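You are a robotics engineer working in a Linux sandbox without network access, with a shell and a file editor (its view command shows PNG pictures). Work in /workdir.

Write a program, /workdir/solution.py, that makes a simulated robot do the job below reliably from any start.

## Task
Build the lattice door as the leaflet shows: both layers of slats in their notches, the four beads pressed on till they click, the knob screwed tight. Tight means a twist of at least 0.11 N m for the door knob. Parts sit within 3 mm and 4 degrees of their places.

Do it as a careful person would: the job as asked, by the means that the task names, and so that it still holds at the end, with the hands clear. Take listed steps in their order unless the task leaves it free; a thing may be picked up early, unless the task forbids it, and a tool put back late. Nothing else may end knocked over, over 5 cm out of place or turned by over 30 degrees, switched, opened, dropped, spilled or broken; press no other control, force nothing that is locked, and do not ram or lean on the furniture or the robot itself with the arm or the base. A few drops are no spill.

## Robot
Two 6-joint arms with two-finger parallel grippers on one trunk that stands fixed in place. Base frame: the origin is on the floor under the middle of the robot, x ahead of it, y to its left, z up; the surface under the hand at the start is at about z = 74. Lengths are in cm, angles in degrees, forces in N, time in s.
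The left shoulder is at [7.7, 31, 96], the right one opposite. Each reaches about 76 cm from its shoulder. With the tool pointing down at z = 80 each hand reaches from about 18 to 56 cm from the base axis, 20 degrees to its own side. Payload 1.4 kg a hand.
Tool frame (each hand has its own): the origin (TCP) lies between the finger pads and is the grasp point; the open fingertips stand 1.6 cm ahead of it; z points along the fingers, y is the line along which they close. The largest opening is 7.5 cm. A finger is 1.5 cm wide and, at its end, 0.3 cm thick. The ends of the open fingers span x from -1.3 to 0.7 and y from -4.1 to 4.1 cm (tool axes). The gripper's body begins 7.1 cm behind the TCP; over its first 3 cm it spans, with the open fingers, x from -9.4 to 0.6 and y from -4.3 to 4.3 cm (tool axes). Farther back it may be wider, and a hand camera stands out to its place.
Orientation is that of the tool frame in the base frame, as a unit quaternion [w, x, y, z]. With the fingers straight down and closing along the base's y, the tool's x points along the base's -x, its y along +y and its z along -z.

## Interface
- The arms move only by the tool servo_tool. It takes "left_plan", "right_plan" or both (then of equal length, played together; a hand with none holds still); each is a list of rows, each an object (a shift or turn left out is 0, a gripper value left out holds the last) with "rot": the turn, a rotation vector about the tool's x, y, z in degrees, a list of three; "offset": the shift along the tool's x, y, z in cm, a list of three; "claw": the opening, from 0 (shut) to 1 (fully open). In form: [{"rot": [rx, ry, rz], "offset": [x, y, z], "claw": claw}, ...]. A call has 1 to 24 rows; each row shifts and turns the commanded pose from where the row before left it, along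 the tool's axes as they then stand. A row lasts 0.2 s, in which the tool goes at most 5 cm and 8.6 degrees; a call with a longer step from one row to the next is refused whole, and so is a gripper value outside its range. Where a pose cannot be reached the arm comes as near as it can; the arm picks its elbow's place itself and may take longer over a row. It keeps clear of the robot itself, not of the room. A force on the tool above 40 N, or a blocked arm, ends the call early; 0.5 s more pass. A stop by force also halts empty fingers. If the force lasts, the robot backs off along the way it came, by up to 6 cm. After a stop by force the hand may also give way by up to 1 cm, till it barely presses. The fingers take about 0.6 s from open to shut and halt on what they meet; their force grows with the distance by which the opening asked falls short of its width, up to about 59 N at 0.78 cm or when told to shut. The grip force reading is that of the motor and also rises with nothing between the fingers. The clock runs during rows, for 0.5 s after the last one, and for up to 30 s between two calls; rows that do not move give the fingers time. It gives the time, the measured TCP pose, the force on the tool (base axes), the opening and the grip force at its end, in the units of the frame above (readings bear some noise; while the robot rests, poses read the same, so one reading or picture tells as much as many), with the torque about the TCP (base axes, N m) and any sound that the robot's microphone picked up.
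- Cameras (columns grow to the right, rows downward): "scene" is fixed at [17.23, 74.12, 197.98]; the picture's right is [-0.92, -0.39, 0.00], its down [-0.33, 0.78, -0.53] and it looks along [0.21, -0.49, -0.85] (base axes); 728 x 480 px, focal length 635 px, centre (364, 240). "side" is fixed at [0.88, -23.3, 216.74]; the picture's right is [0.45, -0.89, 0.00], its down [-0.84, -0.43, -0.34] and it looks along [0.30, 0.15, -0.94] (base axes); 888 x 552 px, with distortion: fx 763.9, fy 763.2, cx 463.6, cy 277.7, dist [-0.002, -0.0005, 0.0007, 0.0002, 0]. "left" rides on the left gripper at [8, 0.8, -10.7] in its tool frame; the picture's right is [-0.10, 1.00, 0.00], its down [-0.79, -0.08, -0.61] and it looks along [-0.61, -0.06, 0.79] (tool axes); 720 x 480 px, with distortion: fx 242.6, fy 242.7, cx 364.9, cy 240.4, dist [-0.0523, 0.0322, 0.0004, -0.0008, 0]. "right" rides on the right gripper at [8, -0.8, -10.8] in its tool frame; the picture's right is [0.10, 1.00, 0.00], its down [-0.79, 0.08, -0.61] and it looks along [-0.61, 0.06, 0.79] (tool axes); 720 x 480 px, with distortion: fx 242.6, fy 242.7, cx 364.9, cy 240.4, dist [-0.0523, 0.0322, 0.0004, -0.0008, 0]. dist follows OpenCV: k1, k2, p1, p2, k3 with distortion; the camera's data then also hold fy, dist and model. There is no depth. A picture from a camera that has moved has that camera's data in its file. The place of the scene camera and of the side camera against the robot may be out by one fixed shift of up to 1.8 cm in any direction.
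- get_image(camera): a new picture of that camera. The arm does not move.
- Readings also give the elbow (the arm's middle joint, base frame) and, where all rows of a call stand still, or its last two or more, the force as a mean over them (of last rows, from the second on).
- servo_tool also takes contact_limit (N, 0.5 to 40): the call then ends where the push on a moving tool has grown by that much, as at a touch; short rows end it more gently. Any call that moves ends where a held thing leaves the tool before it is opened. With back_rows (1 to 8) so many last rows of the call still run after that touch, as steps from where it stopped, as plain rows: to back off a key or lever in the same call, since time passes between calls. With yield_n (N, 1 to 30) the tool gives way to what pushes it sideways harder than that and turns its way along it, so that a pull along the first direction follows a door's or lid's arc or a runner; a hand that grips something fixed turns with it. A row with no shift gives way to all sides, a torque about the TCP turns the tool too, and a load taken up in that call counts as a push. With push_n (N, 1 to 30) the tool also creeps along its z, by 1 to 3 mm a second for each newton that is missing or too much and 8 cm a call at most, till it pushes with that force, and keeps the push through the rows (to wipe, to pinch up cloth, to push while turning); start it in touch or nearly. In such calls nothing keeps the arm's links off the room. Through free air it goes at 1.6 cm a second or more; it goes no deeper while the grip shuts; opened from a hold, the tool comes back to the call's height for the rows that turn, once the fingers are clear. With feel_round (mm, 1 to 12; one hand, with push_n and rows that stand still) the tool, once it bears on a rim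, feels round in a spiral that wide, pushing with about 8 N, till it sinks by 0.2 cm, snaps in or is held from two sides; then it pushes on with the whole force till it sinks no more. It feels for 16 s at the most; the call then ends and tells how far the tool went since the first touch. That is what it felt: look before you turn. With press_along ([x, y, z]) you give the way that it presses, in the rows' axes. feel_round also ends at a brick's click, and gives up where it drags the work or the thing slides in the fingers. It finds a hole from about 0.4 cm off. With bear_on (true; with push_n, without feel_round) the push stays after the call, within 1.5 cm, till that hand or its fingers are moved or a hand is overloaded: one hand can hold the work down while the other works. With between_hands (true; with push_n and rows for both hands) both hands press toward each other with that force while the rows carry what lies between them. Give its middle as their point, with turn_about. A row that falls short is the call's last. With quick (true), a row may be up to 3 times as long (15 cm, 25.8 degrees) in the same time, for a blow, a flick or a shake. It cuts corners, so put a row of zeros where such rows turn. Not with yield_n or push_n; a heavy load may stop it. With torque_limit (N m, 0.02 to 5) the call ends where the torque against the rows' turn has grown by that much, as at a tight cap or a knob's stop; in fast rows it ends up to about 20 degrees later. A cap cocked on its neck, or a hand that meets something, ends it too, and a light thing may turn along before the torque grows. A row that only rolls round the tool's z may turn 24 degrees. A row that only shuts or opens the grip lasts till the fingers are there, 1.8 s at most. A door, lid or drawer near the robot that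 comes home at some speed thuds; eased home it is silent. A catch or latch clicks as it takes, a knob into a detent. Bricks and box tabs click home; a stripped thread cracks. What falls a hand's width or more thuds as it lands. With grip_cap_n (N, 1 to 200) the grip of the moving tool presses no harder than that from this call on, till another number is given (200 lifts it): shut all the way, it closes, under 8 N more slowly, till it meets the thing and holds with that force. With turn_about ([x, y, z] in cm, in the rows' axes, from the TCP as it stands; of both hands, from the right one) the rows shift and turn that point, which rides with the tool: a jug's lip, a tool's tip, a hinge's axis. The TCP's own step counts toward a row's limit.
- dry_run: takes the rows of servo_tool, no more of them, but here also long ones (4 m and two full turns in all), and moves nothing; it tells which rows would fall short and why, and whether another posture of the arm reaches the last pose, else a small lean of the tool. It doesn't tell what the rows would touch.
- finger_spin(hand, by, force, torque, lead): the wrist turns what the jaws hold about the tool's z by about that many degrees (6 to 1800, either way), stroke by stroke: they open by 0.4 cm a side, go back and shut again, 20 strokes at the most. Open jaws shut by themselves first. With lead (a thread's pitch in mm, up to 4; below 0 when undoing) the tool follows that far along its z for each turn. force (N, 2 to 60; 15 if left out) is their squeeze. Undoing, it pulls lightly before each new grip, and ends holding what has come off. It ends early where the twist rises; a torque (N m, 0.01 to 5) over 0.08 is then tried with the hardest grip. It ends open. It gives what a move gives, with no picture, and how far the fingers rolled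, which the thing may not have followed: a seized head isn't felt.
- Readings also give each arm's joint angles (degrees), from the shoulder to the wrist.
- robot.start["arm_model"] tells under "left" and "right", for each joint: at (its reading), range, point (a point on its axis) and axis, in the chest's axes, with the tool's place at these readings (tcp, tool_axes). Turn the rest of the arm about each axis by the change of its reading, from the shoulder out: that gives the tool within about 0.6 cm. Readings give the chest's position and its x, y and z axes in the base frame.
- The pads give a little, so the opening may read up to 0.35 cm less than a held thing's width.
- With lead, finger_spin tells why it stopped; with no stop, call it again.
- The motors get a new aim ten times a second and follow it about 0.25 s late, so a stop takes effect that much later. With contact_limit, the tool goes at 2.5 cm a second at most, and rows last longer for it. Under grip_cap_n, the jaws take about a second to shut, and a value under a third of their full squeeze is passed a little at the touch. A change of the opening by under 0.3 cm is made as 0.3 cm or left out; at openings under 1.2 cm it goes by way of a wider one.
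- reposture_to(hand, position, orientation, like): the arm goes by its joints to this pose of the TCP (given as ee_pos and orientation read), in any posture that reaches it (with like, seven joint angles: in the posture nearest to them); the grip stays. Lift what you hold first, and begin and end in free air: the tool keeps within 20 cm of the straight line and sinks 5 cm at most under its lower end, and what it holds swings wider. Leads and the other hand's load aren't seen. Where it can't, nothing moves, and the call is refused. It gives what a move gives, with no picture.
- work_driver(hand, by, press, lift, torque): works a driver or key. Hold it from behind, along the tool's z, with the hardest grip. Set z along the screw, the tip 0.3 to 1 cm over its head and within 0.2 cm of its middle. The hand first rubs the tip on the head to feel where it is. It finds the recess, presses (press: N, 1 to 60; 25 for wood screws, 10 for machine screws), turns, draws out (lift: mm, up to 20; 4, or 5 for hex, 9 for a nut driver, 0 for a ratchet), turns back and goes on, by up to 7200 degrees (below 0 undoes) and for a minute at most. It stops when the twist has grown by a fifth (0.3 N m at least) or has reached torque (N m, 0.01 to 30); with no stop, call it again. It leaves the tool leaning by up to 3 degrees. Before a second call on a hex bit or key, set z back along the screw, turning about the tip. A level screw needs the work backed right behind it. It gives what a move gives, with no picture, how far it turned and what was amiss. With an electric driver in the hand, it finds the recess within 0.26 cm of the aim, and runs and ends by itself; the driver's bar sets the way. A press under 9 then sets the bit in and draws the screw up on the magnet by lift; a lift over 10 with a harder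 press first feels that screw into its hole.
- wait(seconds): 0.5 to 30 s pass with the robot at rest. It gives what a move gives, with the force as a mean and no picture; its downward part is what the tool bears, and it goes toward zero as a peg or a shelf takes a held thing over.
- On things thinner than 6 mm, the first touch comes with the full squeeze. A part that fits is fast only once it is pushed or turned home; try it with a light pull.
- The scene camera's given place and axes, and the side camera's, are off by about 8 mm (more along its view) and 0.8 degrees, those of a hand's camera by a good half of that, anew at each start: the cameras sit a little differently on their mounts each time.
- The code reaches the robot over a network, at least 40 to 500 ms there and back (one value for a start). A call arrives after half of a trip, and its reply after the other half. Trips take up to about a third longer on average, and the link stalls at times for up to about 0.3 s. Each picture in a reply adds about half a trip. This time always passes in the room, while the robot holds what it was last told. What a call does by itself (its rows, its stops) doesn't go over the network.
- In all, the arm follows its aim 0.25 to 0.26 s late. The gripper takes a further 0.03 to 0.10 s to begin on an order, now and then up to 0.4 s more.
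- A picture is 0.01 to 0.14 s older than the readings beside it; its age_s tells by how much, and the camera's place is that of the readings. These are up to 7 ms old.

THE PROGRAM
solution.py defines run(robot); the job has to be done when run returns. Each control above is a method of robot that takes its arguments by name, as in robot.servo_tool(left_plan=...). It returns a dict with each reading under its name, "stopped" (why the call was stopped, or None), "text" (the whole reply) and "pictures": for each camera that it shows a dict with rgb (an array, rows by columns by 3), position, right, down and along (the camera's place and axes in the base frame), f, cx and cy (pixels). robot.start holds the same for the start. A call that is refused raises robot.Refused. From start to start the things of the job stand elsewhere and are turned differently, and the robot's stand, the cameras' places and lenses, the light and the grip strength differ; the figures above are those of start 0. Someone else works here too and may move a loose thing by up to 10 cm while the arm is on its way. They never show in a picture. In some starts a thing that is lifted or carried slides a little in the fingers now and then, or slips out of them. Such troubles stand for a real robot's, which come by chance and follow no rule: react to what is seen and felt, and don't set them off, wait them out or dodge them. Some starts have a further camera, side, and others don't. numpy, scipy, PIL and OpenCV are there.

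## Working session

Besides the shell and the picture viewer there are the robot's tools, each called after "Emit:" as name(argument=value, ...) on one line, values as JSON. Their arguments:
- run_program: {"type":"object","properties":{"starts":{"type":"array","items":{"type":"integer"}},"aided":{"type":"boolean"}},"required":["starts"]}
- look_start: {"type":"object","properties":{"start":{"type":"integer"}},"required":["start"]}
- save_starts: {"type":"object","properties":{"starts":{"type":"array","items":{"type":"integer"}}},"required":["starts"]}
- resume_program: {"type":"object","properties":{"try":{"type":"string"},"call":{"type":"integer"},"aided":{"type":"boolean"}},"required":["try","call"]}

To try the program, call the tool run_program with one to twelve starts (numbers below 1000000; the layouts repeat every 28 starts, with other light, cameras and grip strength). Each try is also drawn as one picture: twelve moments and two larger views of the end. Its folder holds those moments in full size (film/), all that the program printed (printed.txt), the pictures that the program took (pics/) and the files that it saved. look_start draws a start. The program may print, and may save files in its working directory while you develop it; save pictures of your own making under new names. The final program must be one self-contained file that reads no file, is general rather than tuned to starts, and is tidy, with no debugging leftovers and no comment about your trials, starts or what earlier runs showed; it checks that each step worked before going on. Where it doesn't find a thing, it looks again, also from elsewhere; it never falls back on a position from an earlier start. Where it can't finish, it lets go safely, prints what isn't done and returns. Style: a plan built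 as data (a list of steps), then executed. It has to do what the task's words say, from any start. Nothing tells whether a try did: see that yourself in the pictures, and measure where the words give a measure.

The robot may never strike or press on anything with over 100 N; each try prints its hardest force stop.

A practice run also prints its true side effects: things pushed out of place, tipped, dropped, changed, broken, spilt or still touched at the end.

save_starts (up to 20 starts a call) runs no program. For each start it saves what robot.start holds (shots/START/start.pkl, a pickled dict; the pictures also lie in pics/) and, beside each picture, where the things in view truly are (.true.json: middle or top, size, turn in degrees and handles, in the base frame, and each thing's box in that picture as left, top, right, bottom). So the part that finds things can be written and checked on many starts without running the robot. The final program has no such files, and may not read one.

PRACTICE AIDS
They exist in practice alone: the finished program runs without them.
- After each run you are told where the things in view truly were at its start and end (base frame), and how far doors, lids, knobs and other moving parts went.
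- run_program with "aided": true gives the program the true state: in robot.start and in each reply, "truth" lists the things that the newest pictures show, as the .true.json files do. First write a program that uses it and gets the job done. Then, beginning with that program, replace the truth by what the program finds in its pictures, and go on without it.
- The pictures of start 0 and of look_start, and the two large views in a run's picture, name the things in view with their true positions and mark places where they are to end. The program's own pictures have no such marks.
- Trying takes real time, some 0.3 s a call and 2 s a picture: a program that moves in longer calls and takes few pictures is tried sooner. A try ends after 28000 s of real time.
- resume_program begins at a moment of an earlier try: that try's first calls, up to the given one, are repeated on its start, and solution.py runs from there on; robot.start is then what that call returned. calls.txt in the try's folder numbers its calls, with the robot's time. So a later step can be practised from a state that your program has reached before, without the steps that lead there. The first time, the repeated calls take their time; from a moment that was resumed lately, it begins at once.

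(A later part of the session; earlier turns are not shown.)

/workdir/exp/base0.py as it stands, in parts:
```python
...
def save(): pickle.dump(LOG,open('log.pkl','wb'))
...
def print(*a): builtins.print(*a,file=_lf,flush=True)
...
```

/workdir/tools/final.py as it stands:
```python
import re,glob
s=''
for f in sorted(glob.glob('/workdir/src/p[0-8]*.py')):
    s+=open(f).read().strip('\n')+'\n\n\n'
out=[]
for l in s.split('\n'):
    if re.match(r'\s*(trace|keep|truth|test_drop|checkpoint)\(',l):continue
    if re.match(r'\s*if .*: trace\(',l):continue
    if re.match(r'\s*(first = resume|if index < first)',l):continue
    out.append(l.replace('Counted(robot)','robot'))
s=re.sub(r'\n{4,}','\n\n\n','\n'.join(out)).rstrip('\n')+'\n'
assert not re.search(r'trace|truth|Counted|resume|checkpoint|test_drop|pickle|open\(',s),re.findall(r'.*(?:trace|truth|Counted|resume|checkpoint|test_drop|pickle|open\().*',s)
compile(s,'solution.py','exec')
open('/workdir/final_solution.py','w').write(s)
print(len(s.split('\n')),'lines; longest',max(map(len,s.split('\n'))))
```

View /workdir/v/s208.png

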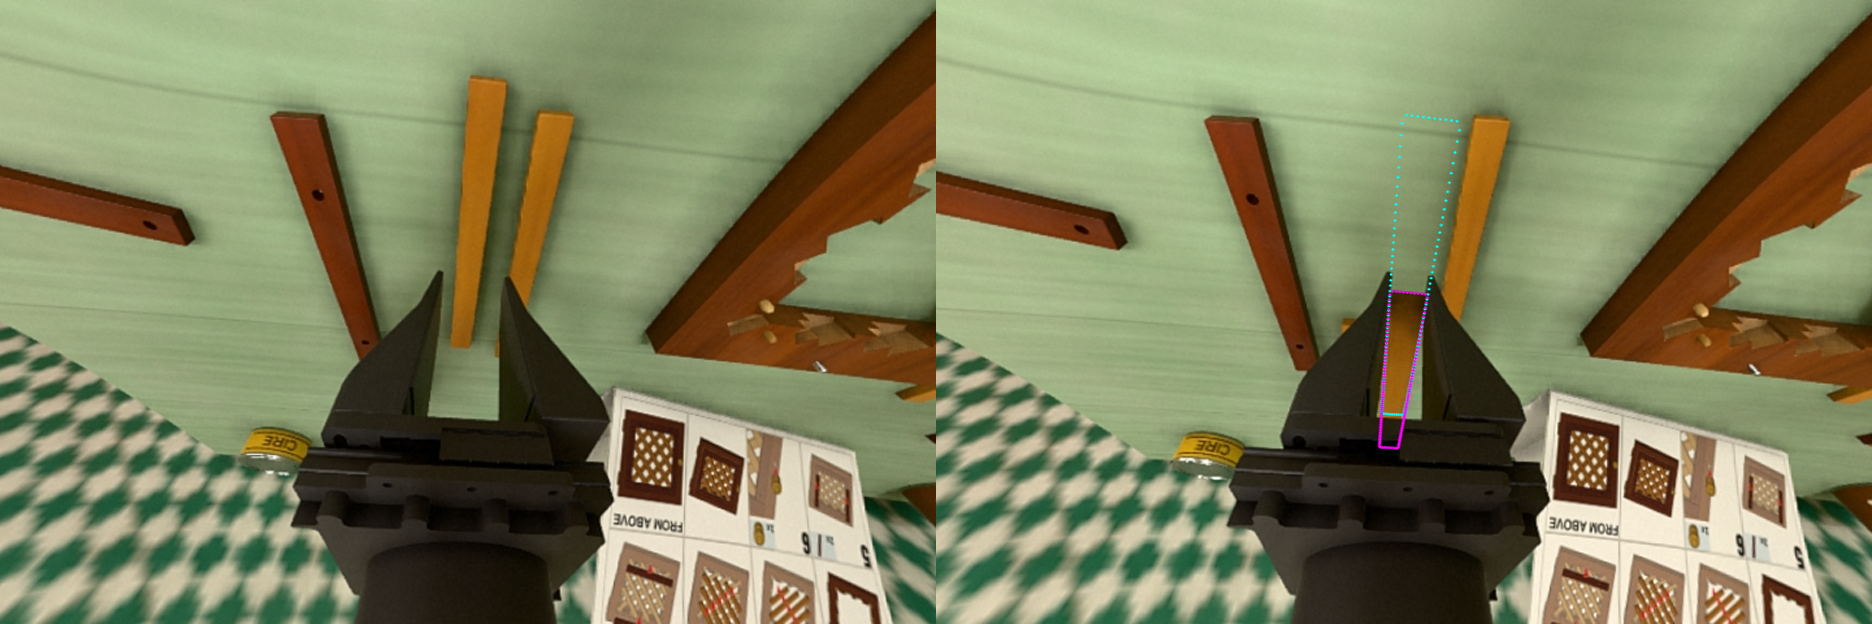

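```bash
cd /workdir && python3 tools/final.py && cp final_solution.py solution.py && python3 -c "import solution" && md5sum solution.py && diff final_045.py solution.py | grep -c '^[<>]'
```

```text
1892 lines; longest 138
1c91ec4818c0fffaf84f9130a50a9fcf  solution.py
33
```

Emit:
run_program(starts=[312,313,314,315,316,317,318,319,320,321,322,323])

```text
start 312: the program ran to its end; ended at 1296 s after 752 calls; force stops 0; side effects: none; picture: runs/047_start312/film.png
truly, at the start (base frame, cm): door frame middle [47.3, 0.1, 75.8], turned -85.0 degrees; long slat middle [42.5, 18.3, 74.4], turned 0.0 degrees; medium slat middle [41.8, 23.5, 74.4], turned 2.0 degrees; medium slat middle [49.5, 32.7, 74.4], turned 0.0 degrees; short slat middle [25.5, 31.0, 74.4], turned -100.0 degrees; short slat middle [46.1, 52.3, 74.4], turned -166.0 degrees; long slat middle [43.4, -19.4, 74.4], turned -5.0 degrees; medium slat middle [54.3, -26.9, 74.4], turned -3.0 degrees; medium slat middle [24.3, -26.7, 74.4], turned 89.0 degrees; short slat middle [34.3, -30.1, 74.4], turned 17.0 degrees; short slat middle [62.0, -37.0, 74.4], turned -163.0 degrees; long bead middle [32.9, 44.6, 74.5], turned -86.0 degrees; short bead middle [52.2, 42.7, 74.5], turned -85.0 degrees; long bead middle [49.2, -52.9, 74.5], turned -30.0 degrees; short bead middle [39.4, -38.5, 74.5], turned -97.0 degrees; door knob middle [61.5, 20.9, 75.2], turned -38.0 degrees
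truly, at the end (base frame, cm): door frame middle [41.9, -0.7, 75.8], turned -84.0 degrees; long slat middle [41.9, -0.4, 75.2], turned -39.0 degrees; medium slat middle [39.4, -3.5, 75.2], turned -39.0 degrees; medium slat middle [44.4, 2.8, 75.2], turned -39.0 degrees; short slat middle [35.6, 4.7, 76.1], turned -129.0 degrees; short slat middle [46.9, 6.0, 75.2], turned 141.0 degrees; long slat middle [41.9, -0.4, 76.1], turned 51.0 degrees; medium slat middle [38.8, 2.1, 76.1], turned 51.0 degrees; medium slat middle [45.1, -2.8, 76.1], turned -129.0 degrees; short slat middle [36.9, -6.5, 75.2], turned -38.0 degrees; short slat middle [48.2, -5.3, 76.1], turned -129.0 degrees; long bead middle [51.8, 0.8, 77.1], turned 96.0 degrees; short bead middle [40.8, 9.6, 77.1], turned -84.0 degrees; long bead middle [32.0, -1.5, 77.1], turned 96.0 degrees; short bead middle [43.0, -10.3, 77.1], turned -83.0 degrees; door knob middle [40.5, 12.4, 78.3], turned -69.0 degrees
lay one upper long slat: the long slat has slid in the fingers
lay one upper medium slat: the medium slat has slid in the fingers
The lattice door is built.

start 313: the program ran to its end; ended at 1333 s after 771 calls; force stops 0; side effects: none; picture: runs/047_start313/film.png
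truly, at the start (base frame, cm): door frame middle [50.8, -16.0, 75.8], turned -84.0 degrees; long slat middle [47.3, 4.7, 74.4], turned -5.0 degrees; medium slat middle [56.6, 9.8, 74.4], turned -2.0 degrees; medium slat middle [47.2, 13.8, 74.4], turned 1.0 degrees; short slat middle [34.7, 23.5, 74.4], turned -149.0 degrees; short slat middle [57.0, 18.6, 74.4], turned 1.0 degrees; long slat middle [47.6, -35.3, 74.4], turned 0.0 degrees; medium slat middle [46.0, -39.0, 74.4], turned 0.0 degrees; medium slat middle [51.4, -42.6, 74.4], turned 2.0 degrees; short slat middle [39.3, -47.9, 74.4], turned 9.0 degrees; short slat middle [53.9, -47.1, 74.4], turned -5.0 degrees; long bead middle [53.6, 41.5, 74.5], turned -2.0 degrees; short bead middle [63.1, 29.2, 74.5], turned 131.0 degrees; long bead middle [49.8, -53.5, 74.5], turned 3.0 degrees; short bead middle [60.2, -61.5, 74.5], turned -111.0 degrees; door knob middle [32.0, 35.6, 75.2], turned 7.0 degrees
truly, at the end (base frame, cm): door frame middle [41.6, -16.0, 75.8], turned -84.0 degrees; long slat middle [41.5, -15.8, 76.1], turned 51.0 degrees; medium slat middle [39.1, -18.9, 75.2], turned -39.0 degrees; medium slat middle [44.1, -12.6, 75.2], turned -39.0 degrees; short slat middle [35.3, -10.8, 76.1], turned -129.0 degrees; short slat middle [46.6, -9.5, 75.2], turned -39.0 degrees; long slat middle [41.6, -15.7, 75.2], turned -39.0 degrees; medium slat middle [38.4, -13.2, 76.1], turned 52.0 degrees; medium slat middle [44.7, -18.2, 76.1], turned 52.0 degrees; short slat middle [36.6, -22.0, 75.2], turned -39.0 degrees; short slat middle [47.8, -20.8, 76.1], turned 52.0 degrees; long bead middle [31.6, -16.8, 77.1], turned -83.0 degrees; short bead middle [40.5, -5.8, 77.1], turned 97.0 degrees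; long bead middle [51.5, -14.6, 77.1], turned 96.0 degrees; short bead middle [42.7, -25.7, 77.1], turned -83.0 degrees; door knob middle [40.1, -3.0, 78.3], turned -77.0 degrees
lay one upper long slat: the long slat has slid in the fingers
press on one long bead: the long bead has slid in the fingers
The lattice door is built.

start 314: the program ran to its end; ended at 1439 s after 772 calls; force stops 0; side effects: none; picture: runs/047_start314/film.png
truly, at the start (base frame, cm): door frame middle [54.1, -10.5, 75.8], turned -90.0 degrees; long slat middle [37.1, 40.9, 74.4], turned 87.0 degrees; medium slat middle [73.4, 20.4, 74.4], turned 97.0 degrees; medium slat middle [44.1, 18.3, 74.4], turned -1.0 degrees; short slat middle [47.8, 42.8, 74.4], turned 27.0 degrees; short slat middle [63.4, 23.6, 74.4], turned -7.0 degrees; long slat middle [57.1, -29.3, 74.4], turned 0.0 degrees; medium slat middle [50.5, -33.7, 74.4], turned -4.0 degrees; medium slat middle [54.9, -40.4, 74.4], turned -2.0 degrees; short slat middle [34.1, -25.3, 74.4], turned 79.0 degrees; short slat middle [53.7, -49.6, 74.4], turned 63.0 degrees; long bead middle [53.0, 28.0, 74.5], turned 0.0 degrees; short bead middle [63.4, 34.6, 74.5], turned -86.0 degrees; long bead middle [40.1, -55.1, 74.5], turned 61.0 degrees; short bead middle [67.6, -55.1, 74.5], turned -117.0 degrees; door knob middle [46.2, 9.8, 75.2], turned 100.0 degrees
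truly, at the end (base frame, cm): door frame middle [44.1, -9.7, 75.8], turned -91.0 degrees; long slat middle [44.1, -9.3, 75.2], turned -46.0 degrees; medium slat middle [41.3, -6.4, 76.1], turned -136.0 degrees; medium slat middle [47.0, -6.5, 75.2], turned -46.0 degrees; short slat middle [38.7, -3.5, 76.1], turned -136.0 degrees; short slat middle [49.9, -3.8, 75.2], turned -47.0 degrees; long slat middle [44.1, -9.3, 76.1], turned 44.0 degrees; medium slat middle [41.2, -12.0, 75.2], turned -46.0 degrees; medium slat middle [46.9, -12.2, 76.1], turned 44.0 degrees; short slat middle [38.4, -14.9, 75.2], turned -46.0 degrees; short slat middle [49.7, -15.1, 76.1], turned -136.0 degrees; long bead middle [34.1, -9.1, 77.1], turned -91.0 degrees; short bead middle [44.4, 0.6, 77.1], turned -92.0 degrees; long bead middle [54.1, -9.6, 77.1], turned -91.0 degrees; short bead middle [43.9, -19.3, 77.1], turned -91.0 degrees; door knob middle [44.4, 3.4, 78.3], turned -49.0 degrees
screw the knob tight: stopped in row 5 (left hand): the held thing left the tool; the commanded pose is now the measured one
The lattice door is built.

start 315: the program ran to its end; ended at 1434 s after 689 calls; force stops 0; side effects: none; picture: runs/047_start315/film.png
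truly, at the start (base frame, cm): door frame middle [52.3, -6.2, 75.8], turned -91.0 degrees; long slat middle [44.4, 12.7, 74.4], turned 0.0 degrees; medium slat middle [42.3, 39.0, 74.4], turned -8.0 degrees; medium slat middle [48.9, 22.8, 74.4], turned -10.0 degrees; short slat middle [32.4, 26.4, 74.4], turned 105.0 degrees; short slat middle [46.9, 32.2, 74.4], turned -166.0 degrees; long slat middle [47.1, -24.5, 74.4], turned -1.0 degrees; medium slat middle [46.0, -29.0, 74.4], turned 0.0 degrees; medium slat middle [48.8, -33.1, 74.4], turned 4.0 degrees; short slat middle [38.6, -37.7, 74.4], turned -3.0 degrees; short slat middle [29.6, -27.2, 74.4], turned 92.0 degrees; long bead middle [73.7, 24.8, 74.5], turned 170.0 degrees; short bead middle [48.5, 48.1, 74.5], turned -119.0 degrees; long bead middle [53.0, -44.5, 74.5], turned 179.0 degrees; short bead middle [55.3, -55.3, 74.5], turned -56.0 degrees; door knob middle [33.1, 49.9, 75.2], turned -42.0 degrees
truly, at the end (base frame, cm): door frame middle [41.6, -5.6, 75.8], turned -91.0 degrees; long slat middle [41.6, -5.2, 75.2], turned -46.0 degrees; medium slat middle [38.8, -2.3, 76.1], turned 43.0 degrees; medium slat middle [44.6, -2.4, 75.2], turned -46.0 degrees; short slat middle [36.1, 0.6, 76.1], turned -136.0 degrees; short slat middle [47.5, 0.3, 75.2], turned 133.0 degrees; long slat middle [41.6, -5.3, 76.1], turned 43.0 degrees; medium slat middle [38.7, -8.0, 75.2], turned -47.0 degrees; medium slat middle [44.4, -8.2, 76.1], turned 43.0 degrees; short slat middle [35.8, -10.7, 75.2], turned -47.0 degrees; short slat middle [47.1, -11.1, 76.1], turned 44.0 degrees; long bead middle [51.6, -5.5, 77.1], turned 89.0 degrees; short bead middle [41.9, 4.7, 77.1], turned -92.0 degrees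; long bead middle [31.6, -5.0, 77.1], turned -91.0 degrees; short bead middle [41.4, -15.3, 77.1], turned -91.0 degrees; door knob middle [42.0, 7.5, 78.3], turned -75.0 degrees
The lattice door is built.

start 316: the program ran to its end; ended at 1510 s after 824 calls; force stops 0; side effects: none; picture: runs/047_start316/film.png
truly, at the start (base frame, cm): door frame middle [54.2, -4.4, 75.8], turned -89.0 degrees; long slat middle [56.0, 15.2, 74.4], turned -1.0 degrees; medium slat middle [50.0, 19.7, 74.4], turned 2.0 degrees; medium slat middle [54.0, 23.5, 74.4], turned 0.0 degrees; short slat middle [36.7, 27.9, 74.4], turned -94.0 degrees; short slat middle [73.7, 24.8, 74.4], turned 31.0 degrees; long slat middle [54.0, -22.4, 74.4], turned -2.0 degrees; medium slat middle [50.1, -28.9, 74.4], turned -4.0 degrees; medium slat middle [43.7, -33.7, 74.4], turned -3.0 degrees; short slat middle [46.5, -41.0, 74.4], turned 3.0 degrees; short slat middle [67.2, -38.5, 74.4], turned -18.0 degrees; long bead middle [53.0, 33.0, 74.5], turned 0.0 degrees; short bead middle [42.6, 45.9, 74.5], turned -81.0 degrees; long bead middle [49.4, -47.4, 74.5], turned -173.0 degrees; short bead middle [50.3, -60.1, 74.5], turned -58.0 degrees; door knob middle [56.2, 37.5, 75.2], turned -61.0 degrees
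truly, at the end (base frame, cm): door frame middle [44.3, -3.8, 75.8], turned -90.0 degrees; long slat middle [44.2, -3.5, 75.2], turned -45.0 degrees; medium slat middle [41.5, -0.7, 76.1], turned 45.0 degrees; medium slat middle [47.2, -0.7, 75.2], turned -45.0 degrees; short slat middle [50.0, 2.2, 75.2], turned 134.0 degrees; short slat middle [38.6, 2.2, 76.1], turned 45.0 degrees; long slat middle [44.3, -3.5, 76.1], turned 45.0 degrees; medium slat middle [47.1, -6.4, 76.1], turned 45.0 degrees; medium slat middle [41.5, -6.3, 75.2], turned -45.0 degrees; short slat middle [38.6, -9.1, 75.2], turned -45.0 degrees; short slat middle [49.9, -9.1, 76.1], turned 45.0 degrees; long bead middle [34.3, -3.4, 77.1], turned -90.0 degrees; short bead middle [44.3, 6.5, 77.1], turned -90.0 degrees; long bead middle [54.3, -3.5, 77.1], turned -90.0 degrees; short bead middle [44.3, -13.5, 77.1], turned -90.0 degrees; door knob middle [44.3, 9.3, 78.3], turned 178.0 degrees
lay one lower short slat: the short slat has slid in the fingers
lay one upper long slat: the long slat has slid in the fingers
The lattice door is built.

start 317: the program ran to its end; ended at 1354 s after 709 calls; force stops 0; side effects: none; picture: runs/047_start317/film.png
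truly, at the start (base frame, cm): door frame middle [44.7, -4.6, 75.8], turned 88.0 degrees; long slat middle [47.3, 14.1, 74.4], turned 1.0 degrees; medium slat middle [39.3, 18.7, 74.4], turned 4.0 degrees; medium slat middle [44.6, 25.3, 74.4], turned -169.0 degrees; short slat middle [44.6, 50.3, 74.4], turned -46.0 degrees; short slat middle [46.4, 36.9, 74.4], turned -173.0 degrees; long slat middle [54.7, -24.4, 74.4], turned -2.0 degrees; medium slat middle [37.7, -31.4, 74.4], turned -178.0 degrees; medium slat middle [45.3, -42.0, 74.4], turned -173.0 degrees; short slat middle [27.5, -39.9, 74.4], turned 32.0 degrees; short slat middle [62.6, -34.8, 74.4], turned -156.0 degrees; long bead middle [43.4, 31.4, 74.5], turned 1.0 degrees; short bead middle [67.5, 31.6, 74.5], turned -105.0 degrees; long bead middle [60.6, -50.0, 74.5], turned 15.0 degrees; short bead middle [36.1, -52.3, 74.5], turned -71.0 degrees; door knob middle [28.1, 45.0, 75.2], turned 78.0 degrees
truly, at the end (base frame, cm): door frame middle [41.3, -3.9, 75.8], turned 88.0 degrees; long slat middle [41.3, -4.3, 75.2], turned -47.0 degrees; medium slat middle [38.5, -1.4, 76.1], turned 43.0 degrees; medium slat middle [44.2, -1.5, 75.2], turned 133.0 degrees; short slat middle [35.8, 1.6, 76.1], turned 43.0 degrees; short slat middle [47.2, 1.2, 75.2], turned 133.0 degrees; long slat middle [41.3, -4.3, 76.1], turned 43.0 degrees; medium slat middle [38.3, -7.0, 75.2], turned 133.0 degrees; medium slat middle [44.0, -7.3, 76.1], turned -137.0 degrees; short slat middle [35.5, -9.8, 75.2], turned -47.0 degrees; short slat middle [46.8, -10.2, 76.1], turned -137.0 degrees; long bead middle [31.3, -3.9, 77.1], turned -92.0 degrees; short bead middle [41.7, 5.7, 77.1], turned -92.0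 degrees; long bead middle [51.3, -4.6, 77.1], turned 88.0 degrees; short bead middle [41.0, -14.3, 77.1], turned -92.0 degrees; door knob middle [40.9, -17.1, 78.3], turned 147.0 degrees
lay one upper short slat: the fingers missed the short slat
The lattice door is built.

start 318: the program ran to its end; ended at 1249 s after 718 calls; force stops 0; side effects: none; picture: runs/047_start318/film.png
truly, at the start (base frame, cm): door frame middle [42.0, -3.1, 75.8], turned 90.0 degrees; long slat middle [39.9, 15.5, 74.4], turned -3.0 degrees; medium slat middle [43.6, 21.8, 74.4], turned -6.0 degrees; medium slat middle [53.7, 49.0, 74.4], turned -172.0 degrees; short slat middle [26.6, 30.0, 74.4], turned 112.0 degrees; short slat middle [53.2, 27.5, 74.4], turned 6.0 degrees; long slat middle [46.8, -22.5, 74.4], turned -4.0 degrees; medium slat middle [37.9, -27.5, 74.4], turned -1.0 degrees; medium slat middle [44.0, -33.5, 74.4], turned 0.0 degrees; short slat middle [42.8, -38.7, 74.4], turned 171.0 degrees; short slat middle [72.1, -28.4, 74.4], turned -84.0 degrees; long bead middle [46.6, 32.2, 74.5], turned 2.0 degrees; short bead middle [48.6, 38.6, 74.5], turned -86.0 degrees; long bead middle [42.6, -43.7, 74.5], turned -2.0 degrees; short bead middle [44.3, -55.2, 74.5], turned 70.0 degrees; door knob middle [36.6, 47.8, 75.2], turned 114.0 degrees
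truly, at the end (base frame, cm): door frame middle [41.9, -3.0, 75.8], turned 90.0 degrees; long slat middle [39.9, 15.5, 74.4], turned -3.0 degrees; medium slat middle [43.6, 21.8, 74.4], turned -6.0 degrees; medium slat middle [44.7, -0.5, 75.2], turned 135.0 degrees; short slat middle [26.6, 30.0, 74.4], turned 112.0 degrees; short slat middle [47.6, 2.4, 75.2], turned -45.0 degrees; long slat middle [41.9, -3.4, 75.2], turned -45.0 degrees; medium slat middle [39.1, -6.2, 75.2], turned -44.0 degrees; medium slat middle [44.0, -33.5, 74.4], turned 0.0 degrees; short slat middle [36.2, -9.0, 75.2], turned 135.0 degrees; short slat middle [72.1, -28.4, 74.4], turned -84.0 degrees; long bead middle [46.6, 32.2, 74.5], turned 2.0 degrees; short bead middle [48.6, 38.6, 74.5], turned -86.0 degrees; long bead middle [42.6, -43.7, 74.5], turned -2.0 degrees; short bead middle [44.3, -55.2, 74.5], turned 70.0 degrees; door knob middle [36.6, 47.8, 75.2], turned 114.0 degrees
lay one lower short slat: the short slat is out of reach
lay one upper long slat: no long slat is to be seen
lay one upper long slat: no long slat is to be seen
lay one upper long slat: no long slat is to be seen
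lay one upper long slat: no long slat is to be seen
lay one upper long slat: no long slat is to be seen
lay one upper long slat: no long slat is to be seen
lay one upper long slat: no long slat is to be seen
lay one upper long slat: no long slat is to be seen
lay one upper long slat: no long slat is to be seen
lay one upper long slat: no long slat is to be seen
Not done: lay one upper long slat; lay one upper medium slat; lay one upper medium slat; lay one upper short slat; lay one upper short slat; press on one long bead; press on one long bead; press on one short bead; press on one short bead; bring the stud within reach; screw the knob tight

start 319: the program ran to its end; ended at 1335 s after 719 calls; force stops 0; side effects: none; picture: runs/047_start319/film.png
truly, at the start (base frame, cm): door frame middle [39.3, -6.1, 75.8], turned -90.0 degrees; long slat middle [44.7, 14.5, 74.4], turned -3.0 degrees; medium slat middle [41.0, 19.0, 74.4], turned 0.0 degrees; medium slat middle [46.1, 23.3, 74.4], turned -6.0 degrees; short slat middle [41.2, 28.5, 74.4], turned 7.0 degrees; short slat middle [47.2, 47.7, 74.4], turned 138.0 degrees; long slat middle [43.7, -24.5, 74.4], turned 0.0 degrees; medium slat middle [38.3, -28.9, 74.4], turned -5.0 degrees; medium slat middle [34.3, -35.7, 74.4], turned -3.0 degrees; short slat middle [56.9, -37.2, 74.4], turned -69.0 degrees; short slat middle [44.4, -59.5, 74.4], turned 177.0 degrees; long bead middle [43.0, 33.0, 74.5], turned 0.0 degrees; short bead middle [50.4, 38.3, 74.5], turned -94.0 degrees; long bead middle [40.6, -42.3, 74.5], turned -4.0 degrees; short bead middle [45.8, -47.8, 74.5], turned -90.0 degrees; door knob middle [34.1, 45.9, 75.2], turned -40.0 degrees
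truly, at the end (base frame, cm): door frame middle [39.1, -6.1, 75.8], turned -90.0 degrees; long slat middle [39.1, -5.7, 75.2], turned -45.0 degrees; medium slat middle [36.2, -2.9, 76.1], turned -135.0 degrees; medium slat middle [41.9, -2.9, 75.2], turned -45.0 degrees; short slat middle [33.4, -0.1, 76.1], turned 45.0 degrees; short slat middle [44.8, 0.0, 75.2], turned 135.0 degrees; long slat middle [39.1, -5.8, 76.1], turned 45.0 degrees; medium slat middle [41.9, -8.6, 76.1], turned 45.0 degrees; medium slat middle [36.2, -8.6, 75.2], turned -45.0 degrees; short slat middle [33.5, -11.4, 75.2], turned 136.0 degrees; short slat middle [44.8, -11.4, 76.1], turned -134.0 degrees; long bead middle [29.1, -5.8, 77.1], turned -89.0 degrees; short bead middle [39.0, 4.2, 77.1], turned -90.0 degrees; long bead middle [49.1, -5.7, 77.1], turned 90.0 degrees; short bead middle [39.2, -15.8, 77.1], turned -90.0 degrees; door knob middle [39.0, 7.0, 78.3], turned -72.0 degrees
lay one lower long slat: stopped in row 6 (left hand): the held thing left the tool; the commanded pose is now the measured one
lay one lower long slat: the long slat has slid in the fingers
The lattice door is built.

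start 320: the program ran to its end; ended at 1523 s after 809 calls; force stops 0; side effects: none; picture: runs/047_start320/film.png
truly, at the start (base frame, cm): door frame middle [46.7, -12.9, 75.8], turned 179.0 degrees; long slat middle [48.0, 4.5, 74.4], turned 0.0 degrees; medium slat middle [47.1, 10.0, 74.4], turned -1.0 degrees; medium slat middle [49.0, 13.5, 74.4], turned 0.0 degrees; short slat middle [39.4, 19.8, 74.4], turned 5.0 degrees; short slat middle [45.1, 40.8, 74.4], turned 127.0 degrees; long slat middle [50.3, -35.0, 74.4], turned -1.0 degrees; medium slat middle [50.0, -39.6, 74.4], turned 2.0 degrees; medium slat middle [49.0, -43.5, 74.4], turned 0.0 degrees; short slat middle [32.3, -49.0, 74.4], turned 101.0 degrees; short slat middle [62.4, -47.4, 74.4], turned -1.0 degrees; long bead middle [60.0, 19.3, 74.5], turned -8.0 degrees; short bead middle [45.5, 27.6, 74.5], turned -110.0 degrees; long bead middle [52.4, -52.5, 74.5], turned 3.0 degrees; short bead middle [47.4, -71.4, 74.5], turned 170.0 degrees; door knob middle [29.1, 8.1, 75.2], turned -114.0 degrees
truly, at the end (base frame, cm): door frame middle [39.2, -26.7, 75.8], turned 178.0 degrees; long slat middle [39.5, -26.6, 76.1], turned -47.0 degrees; medium slat middle [42.4, -23.9, 76.1], turned -47.0 degrees; medium slat middle [36.6, -29.4, 76.1], turned -47.0 degrees; short slat middle [34.1, -20.8, 75.2], turned 43.0 degrees; short slat middle [45.3, -21.1, 76.1], turned 133.0 degrees; long slat middle [39.5, -26.6, 75.2], turned 43.0 degrees; medium slat middle [42.2, -29.6, 75.2], turned 43.0 degrees; medium slat middle [36.8, -23.8, 75.2], turned 43.0 degrees; short slat middle [45.0, -32.5, 75.2], turned -137.0 degrees; short slat middle [33.7,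 -32.1, 76.1], turned -47.0 degrees; long bead middle [39.8, -16.7, 77.1], turned -2.0 degrees; short bead middle [29.5, -26.4, 77.1], turned 178.0 degrees; long bead middle [39.2, -36.7, 77.1], turned -1.0 degrees; short bead middle [49.5, -27.0, 77.1], turned -2.0 degrees; door knob middle [52.3, -27.1, 78.3], turned 145.0 degrees
find the frame and the parts: the door frame has moved
press on one long bead: the long bead has slid in the fingers
press on one short bead: the short bead has slid in the fingers
The lattice door is built.

start 321: the program ran to its end; ended at 1589 s after 826 calls; force stops 0; side effects: none; picture: runs/047_start321/film.png
truly, at the start (base frame, cm): door frame middle [51.4, 0.9, 75.8], turned -94.0 degrees; long slat middle [56.7, 21.9, 74.4], turned -12.0 degrees; medium slat middle [32.4, 35.3, 74.4], turned 88.0 degrees; medium slat middle [56.6, 28.9, 74.4], turned 0.0 degrees; short slat middle [42.7, 33.7, 74.4], turned 1.0 degrees; short slat middle [59.4, 33.4, 74.4], turned -7.0 degrees; long slat middle [51.3, -17.8, 74.4], turned 3.0 degrees; medium slat middle [57.0, -23.2, 74.4], turned -3.0 degrees; medium slat middle [56.8, -27.8, 74.4], turned -4.0 degrees; short slat middle [40.0, -28.1, 74.4], turned -102.0 degrees; short slat middle [60.8, -33.1, 74.4], turned 9.0 degrees; long bead middle [53.0, 38.0, 74.5], turned 0.0 degrees; short bead middle [45.5, 54.8, 74.5], turned -175.0 degrees; long bead middle [51.1, -38.7, 74.5], turned 1.0 degrees; short bead middle [59.2, -54.4, 74.5], turned 140.0 degrees; door knob middle [61.1, 50.8, 75.2], turned 170.0 degrees
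truly, at the end (base frame, cm): door frame middle [43.9, 1.3, 75.8], turned -93.0 degrees; long slat middle [43.9, 1.6, 75.2], turned -48.0 degrees; medium slat middle [41.0, -1.2, 75.2], turned -48.0 degrees; medium slat middle [46.9, 4.4, 75.2], turned -48.0 degrees; short slat middle [38.5, 7.5, 76.1], turned 42.0 degrees; short slat middle [49.9, 7.0, 75.2], turned -48.0 degrees; long slat middle [43.9, 1.6, 76.1], turned 43.0 degrees; medium slat middle [46.6, -1.4, 76.1], turned 42.0 degrees; medium slat middle [41.2, 4.5, 76.1], turned 43.0 degrees; short slat middle [38.0, -3.8, 75.2], turned 133.0 degrees; short slat middle [49.4, -4.3, 76.1], turned 42.0 degrees; long bead middle [33.9, 2.1, 77.1], turned -92.0 degrees; short bead middle [44.4, 11.6, 77.1], turned 87.0 degrees; long bead middle [53.9, 1.2, 77.1], turned 87.0 degrees; short bead middle [43.5, -8.4, 77.1], turned 87.0 degrees; door knob middle [44.5, 14.4, 78.3], turned 167.0 degrees
lay one upper medium slat: the medium slat has slid in the fingers
lay one upper short slat: the fingers missed the short slat
The lattice door is built.

start 322: the program ran to its end; ended at 1418 s after 702 calls; force stops 0; side effects: none; picture: runs/047_start322/film.png
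truly, at the start (base frame, cm): door frame middle [44.1, -3.6, 75.8], turned -88.0 degrees; long slat middle [43.0, 14.5, 74.4], turned 0.0 degrees; medium slat middle [41.6, 19.9, 74.4], turned 1.0 degrees; medium slat middle [44.0, 23.5, 74.4], turned 0.0 degrees; short slat middle [35.5, 28.2, 74.4], turned -4.0 degrees; short slat middle [65.2, 38.1, 74.4], turned -172.0 degrees; long slat middle [47.5, -23.2, 74.4], turned -7.0 degrees; medium slat middle [39.9, -30.2, 74.4], turned -8.0 degrees; medium slat middle [52.6, -56.5, 74.4], turned 174.0 degrees; short slat middle [35.5, -43.5, 74.4], turned 69.0 degrees; short slat middle [26.1, -17.0, 74.4], turned -94.0 degrees; long bead middle [43.0, 33.0, 74.5], turned 0.0 degrees; short bead middle [35.0, 49.5, 74.5], turned 62.0 degrees; long bead middle [63.8, -34.6, 74.5], turned 171.0 degrees; short bead middle [58.7, -44.3, 74.5], turned -84.0 degrees; door knob middle [46.1, 38.4, 75.2], turned 160.0 degrees
truly, at the end (base frame, cm): door frame middle [41.3, -3.4, 75.8], turned -89.0 degrees; long slat middle [41.3, -3.0, 75.2], turned -44.0 degrees; medium slat middle [38.4, -0.3, 76.1], turned 46.0 degrees; medium slat middle [44.1, -0.1, 75.2], turned -44.0 degrees; short slat middle [46.9, 2.8, 75.2], turned -44.0 degrees; short slat middle [35.5, 2.4, 76.1], turned -134.0 degrees; long slat middle [41.3, -3.1, 76.1], turned 46.0 degrees; medium slat middle [38.5, -5.9, 75.2], turned -43.0 degrees; medium slat middle [44.2, -5.8, 76.1], turned -134.0 degrees; short slat middle [35.8, -8.8, 75.2], turned 136.0 degrees; short slat middle [47.1, -8.6, 76.1], turned -134.0 degrees; long bead middle [31.3, -3.3, 77.1], turned -89.0 degrees; short bead middle [41.1, 6.9, 77.1], turned 91.0 degrees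; long bead middle [51.3, -2.8, 77.1], turned -89.0 degrees; short bead middle [41.5, -13.1, 77.1], turned -89.0 degrees; door knob middle [41.0, 9.7, 78.3], turned 133.0 degrees
The lattice door is built.

start 323: the program ran to its end; ended at 1352 s after 717 calls; force stops 0; side effects: none; picture: runs/047_start323/film.png
truly, at the start (base frame, cm): door frame middle [34.3, 0.2, 75.8], turned -89.0 degrees; long slat middle [38.8, 17.6, 74.4], turned 1.0 degrees; medium slat middle [41.4, 24.3, 74.4], turned -1.0 degrees; medium slat middle [39.0, 28.5, 74.4], turned 0.0 degrees; short slat middle [22.9, 31.7, 74.4], turned 97.0 degrees; short slat middle [59.2, 32.2, 74.4], turned 173.0 degrees; long slat middle [30.2, -19.1, 74.4], turned -178.0 degrees; medium slat middle [36.4, -23.7, 74.4], turned 4.0 degrees; medium slat middle [34.1, -28.6, 74.4], turned -2.0 degrees; short slat middle [56.7, -50.8, 74.4], turned -27.0 degrees; short slat middle [52.4, -30.1, 74.4], turned 12.0 degrees; long bead middle [41.1, 39.2, 74.5], turned 177.0 degrees; short bead middle [33.3, 54.2, 74.5], turned 140.0 degrees; long bead middle [36.2, -38.3, 74.5], turned 0.0 degrees; short bead middle [43.4, -43.0, 74.5], turned -88.0 degrees; door knob middle [21.8, 43.4, 75.2], turned 179.0 degrees
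truly, at the end (base frame, cm): door frame middle [38.2, 0.4, 75.8], turned -89.0 degrees; long slat middle [38.2, 0.7, 76.1], turned 46.0 degrees; medium slat middle [40.9, 3.6, 75.2], turned -44.0 degrees; medium slat middle [35.4, -2.2, 75.2], turned -44.0 degrees; short slat middle [44.0, -4.8, 76.1], turned 46.0 degrees; short slat middle [43.7, 6.5, 75.2], turned 136.0 degrees; long slat middle [38.2, 0.6, 75.2], turned -44.0 degrees; medium slat middle [41.1, -2.1, 76.1], turned 46.0 degrees; medium slat middle [35.3, 3.4, 76.1], turned 46.0 degrees; short slat middle [32.4, 6.2, 76.1], turned 46.0 degrees; short slat middle [32.6, -5.1, 75.2], turned -44.0 degrees; long bead middle [48.2, 0.9, 77.1], turned 91.0 degrees; short bead middle [38.0, 10.7, 77.1], turned 91.0 degrees; long bead middle [28.2, 0.5, 77.1], turned 91.0 degrees; short bead middle [38.4, -9.3, 77.1], turned -89.0 degrees; door knob middle [38.0, 13.5, 78.3], turned -54.0 degrees
The lattice door is built.
```

View /workdir/runs/047_start318/film.png

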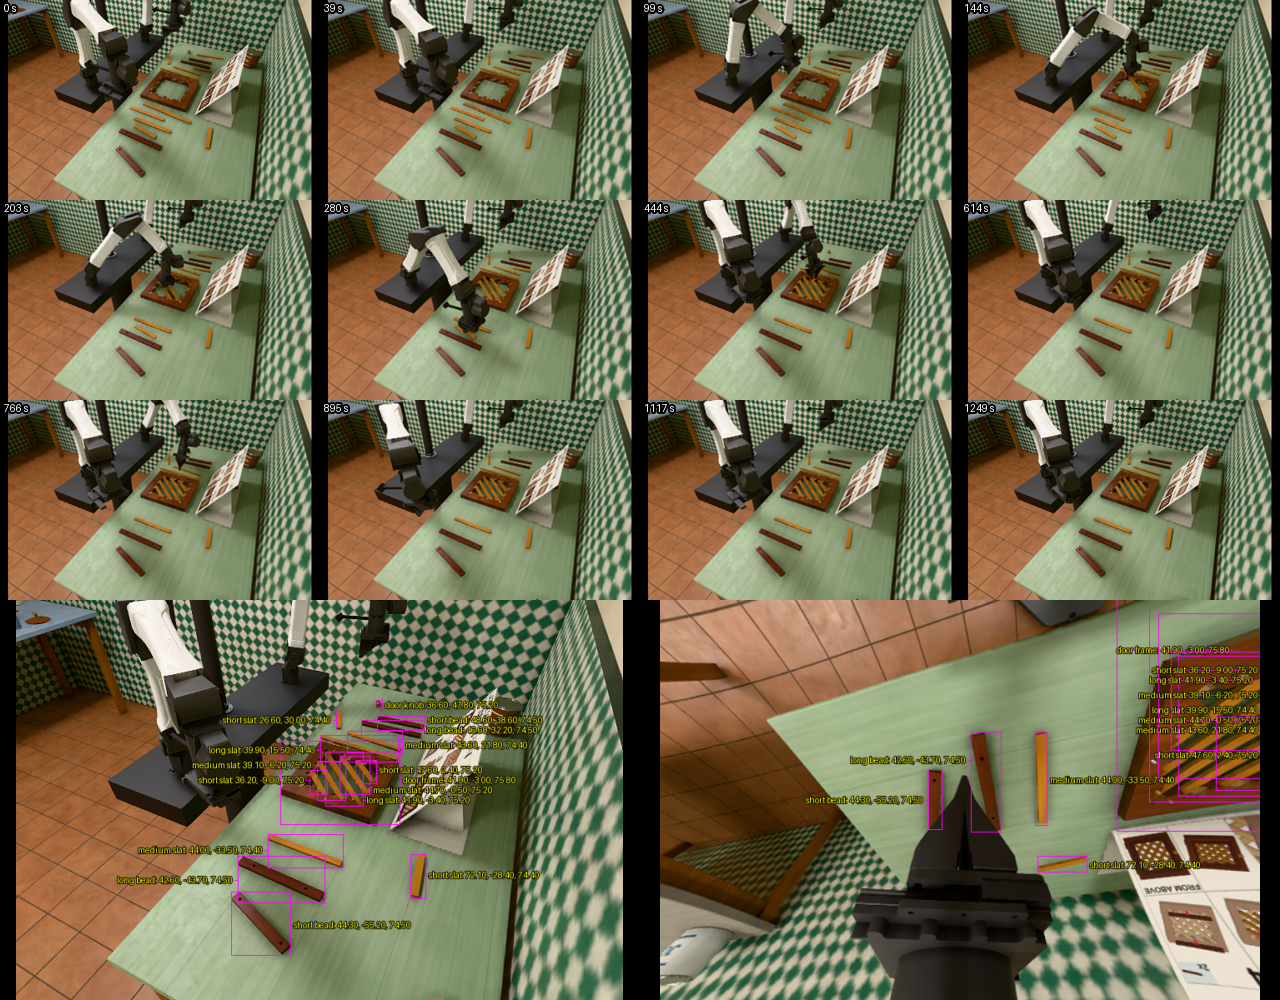

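```bash
cd /workdir && python3 - <<'EOF'
from PIL import Image, ImageDraw
import glob
d='runs/047_start318/pics/'
fs=sorted([f for f in glob.glob(d+'*_left.png') if not f.split('/')[-1].startswith('000')],key=lambda f:int(f.split('/')[-1].split('_')[0]))
W,H=600,400
im=Image.new('RGB',(W*3,H*2))
for i,f in enumerate(fs[:6]):
    p=Image.open(f).convert('RGB').resize((W,H))
    ImageDraw.Draw(p).text((5,5),f.split('/')[-1],fill=(255,255,0))
    im.paste(p,((i%3)*W,(i//3)*H))
im.save('v/s318.png')
EOF
```

```text
(no output)
```

View /workdir/v/s318.png

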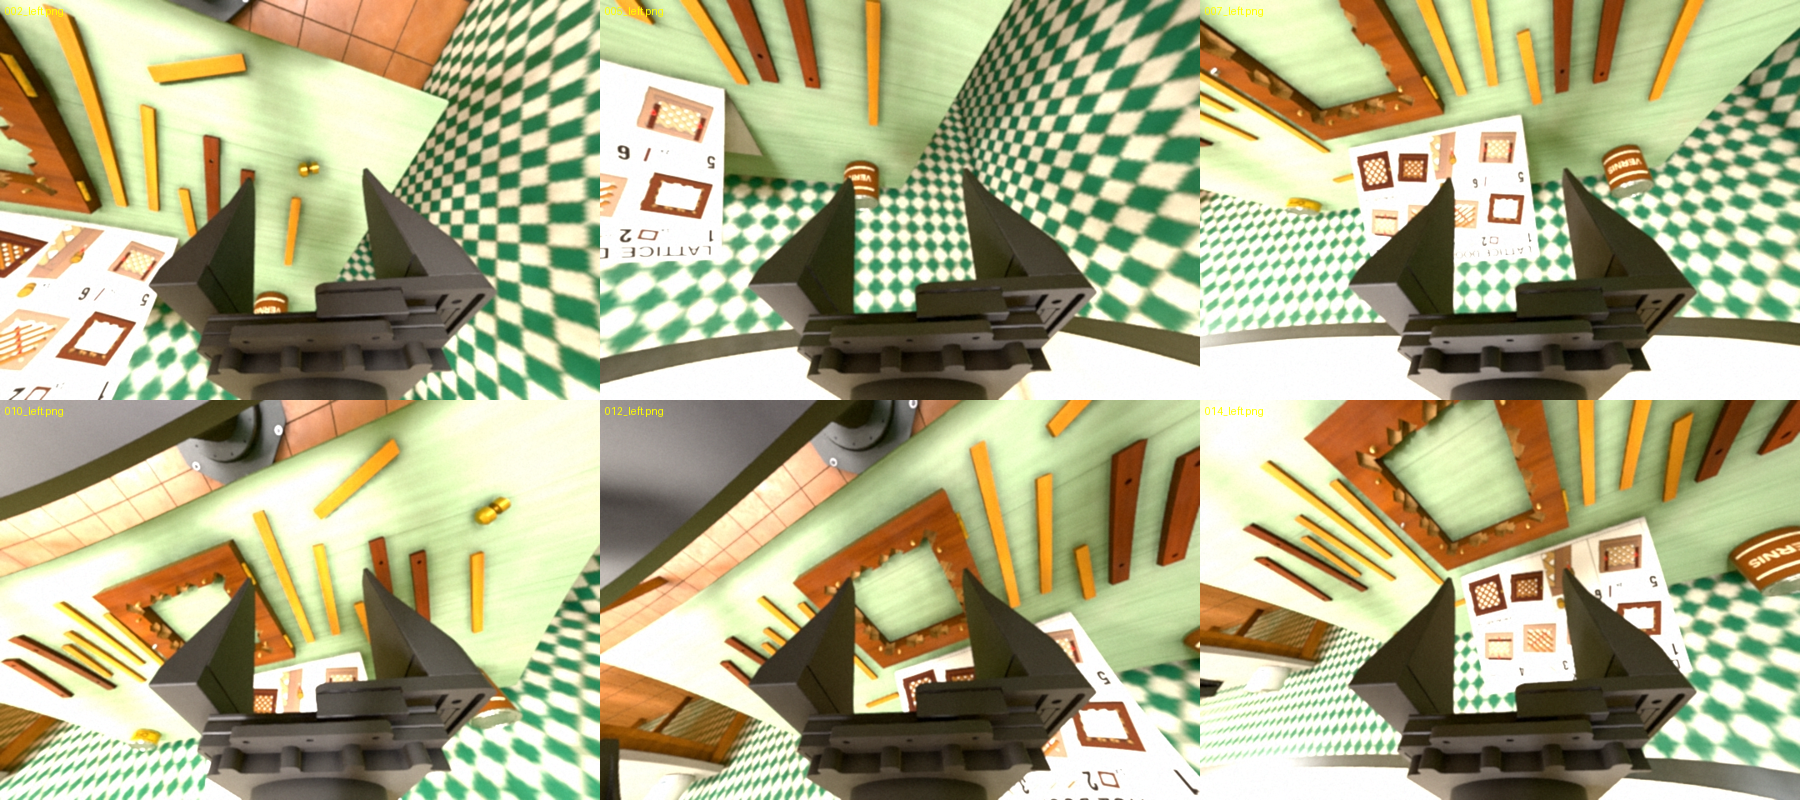

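```bash
cd /workdir && python3 - <<'EOF'
import cv2,numpy as np,glob
np.set_printoptions(precision=2,suppress=True,linewidth=200)
d='runs/047_start318/pics/'
def at(n,pts):
    im=cv2.GaussianBlur(cv2.imread(d+n)[...,::-1].astype(np.float32),(0,0),1.2)
    for name,(x,y) in pts.items():
        c=im[int(y*1.2),int(x*1.2)];l=np.log(c+4);print(n,name,c.round(),'r-g %.2f g-b %.2f'%(l[0]-l[1],l[1]-l[2]))
at('003_left.png',dict(long=(90,105),med=(150,150),short=(200,68),med2=(292,230),bead=(213,180),table=(260,120),table2=(130,50),table3=(350,120),knob=(304,168)))
at('010_left.png',dict(long=(283,170),med=(326,185),short=(360,77),med2=(477,190),bead=(420,185),table=(430,100),table2=(260,90),table3=(520,40),table4=(300,170),knob=(484,115),far=(100,238)))
at('012_left.png',dict(long=(395,125),med=(445,130),short=(485,170),bead=(525,110),table=(420,60),table2=(470,110),table3=(100,230)))
for f in sorted(glob.glob(d+'0[0-6]*.png')):
    im=cv2.imread(f);print(f[-14:],im.mean().round(),(im.max(2)>=250).mean().round(2),end=' | ')
EOF
ls shots | wc -l; ls shots/0 shots/0/pics; du -sh shots
```

```text
28
shots/0:
pics
start.pkl

shots/0/pics:
000_left.json
000_left.png
000_left.true.json
000_right.json
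000_right.png
000_right.true.json
000_scene.json
000_scene.png
000_scene.true.json
000_side.json
000_side.png
000_side.true.json
189M	shots[ WARN:0@0.016] global loadsave.cpp:275 findDecoder imread_('runs/047_start318/pics/003_left.png'): can't open/read file: check file path/integrity
Traceback (most recent call last):
  File "<stdin>", line 8, in <module>
  File "<stdin>", line 5, in at
TypeError: 'NoneType' object is not subscriptable
```

Emit:
save_starts(starts=[1000,1001,1002,1003,1004,1005,1006,1007,1008,1009,1010,1011,1012,1013,1014,1015,1016,1017,1018,318])

```text
shots/1000: start.pkl, pics/000_scene.true.json, pics/000_right.true.json, pics/000_left.true.json, pics/000_side.true.json
shots/1001: start.pkl, pics/000_scene.true.json, pics/000_right.true.json, pics/000_left.true.json, pics/000_side.true.json
shots/1002: start.pkl, pics/000_scene.true.json, pics/000_right.true.json, pics/000_left.true.json, pics/000_side.true.json
shots/1003: start.pkl, pics/000_scene.true.json, pics/000_right.true.json, pics/000_left.true.json, pics/000_side.true.json
shots/1004: start.pkl, pics/000_scene.true.json, pics/000_right.true.json, pics/000_left.true.json, pics/000_side.true.json
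shots/1005: start.pkl, pics/000_scene.true.json, pics/000_right.true.json, pics/000_left.true.json, pics/000_side.true.json
shots/1006: start.pkl, pics/000_scene.true.json, pics/000_right.true.json, pics/000_left.true.json, pics/000_side.true.json
shots/1007: start.pkl, pics/000_scene.true.json, pics/000_right.true.json, pics/000_left.true.json, pics/000_side.true.json
shots/1008: start.pkl, pics/000_scene.true.json, pics/000_right.true.json, pics/000_left.true.json, pics/000_side.true.json
shots/1009: start.pkl, pics/000_scene.true.json, pics/000_right.true.json, pics/000_left.true.json, pics/000_side.true.json
shots/1010: start.pkl, pics/000_scene.true.json, pics/000_right.true.json, pics/000_left.true.json, pics/000_side.true.json
shots/1011: start.pkl, pics/000_scene.true.json, pics/000_right.true.json, pics/000_left.true.json, pics/000_side.true.json
shots/1012: start.pkl, pics/000_scene.true.json, pics/000_right.true.json, pics/000_left.true.json, pics/000_side.true.json
shots/1013: start.pkl, pics/000_scene.true.json, pics/000_right.true.json, pics/000_left.true.json, pics/000_side.true.json
shots/1014: start.pkl, pics/000_scene.true.json, pics/000_right.true.json, pics/000_left.true.json, pics/000_side.true.json
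shots/1015: start.pkl, pics/000_scene.true.json, pics/000_right.true.json, pics/000_left.true.json, pics/000_side.true.json
shots/1016: start.pkl, pics/000_scene.true.json, pics/000_right.true.json, pics/000_left.true.json, pics/000_side.true.json
shots/1017: start.pkl, pics/000_scene.true.json, pics/000_right.true.json, pics/000_left.true.json, pics/000_side.true.json
shots/1018: start.pkl, pics/000_scene.true.json, pics/000_right.true.json, pics/000_left.true.json, pics/000_side.true.json
shots/318: start.pkl, pics/000_scene.true.json, pics/000_right.true.json, pics/000_left.true.json, pics/000_side.true.json
```

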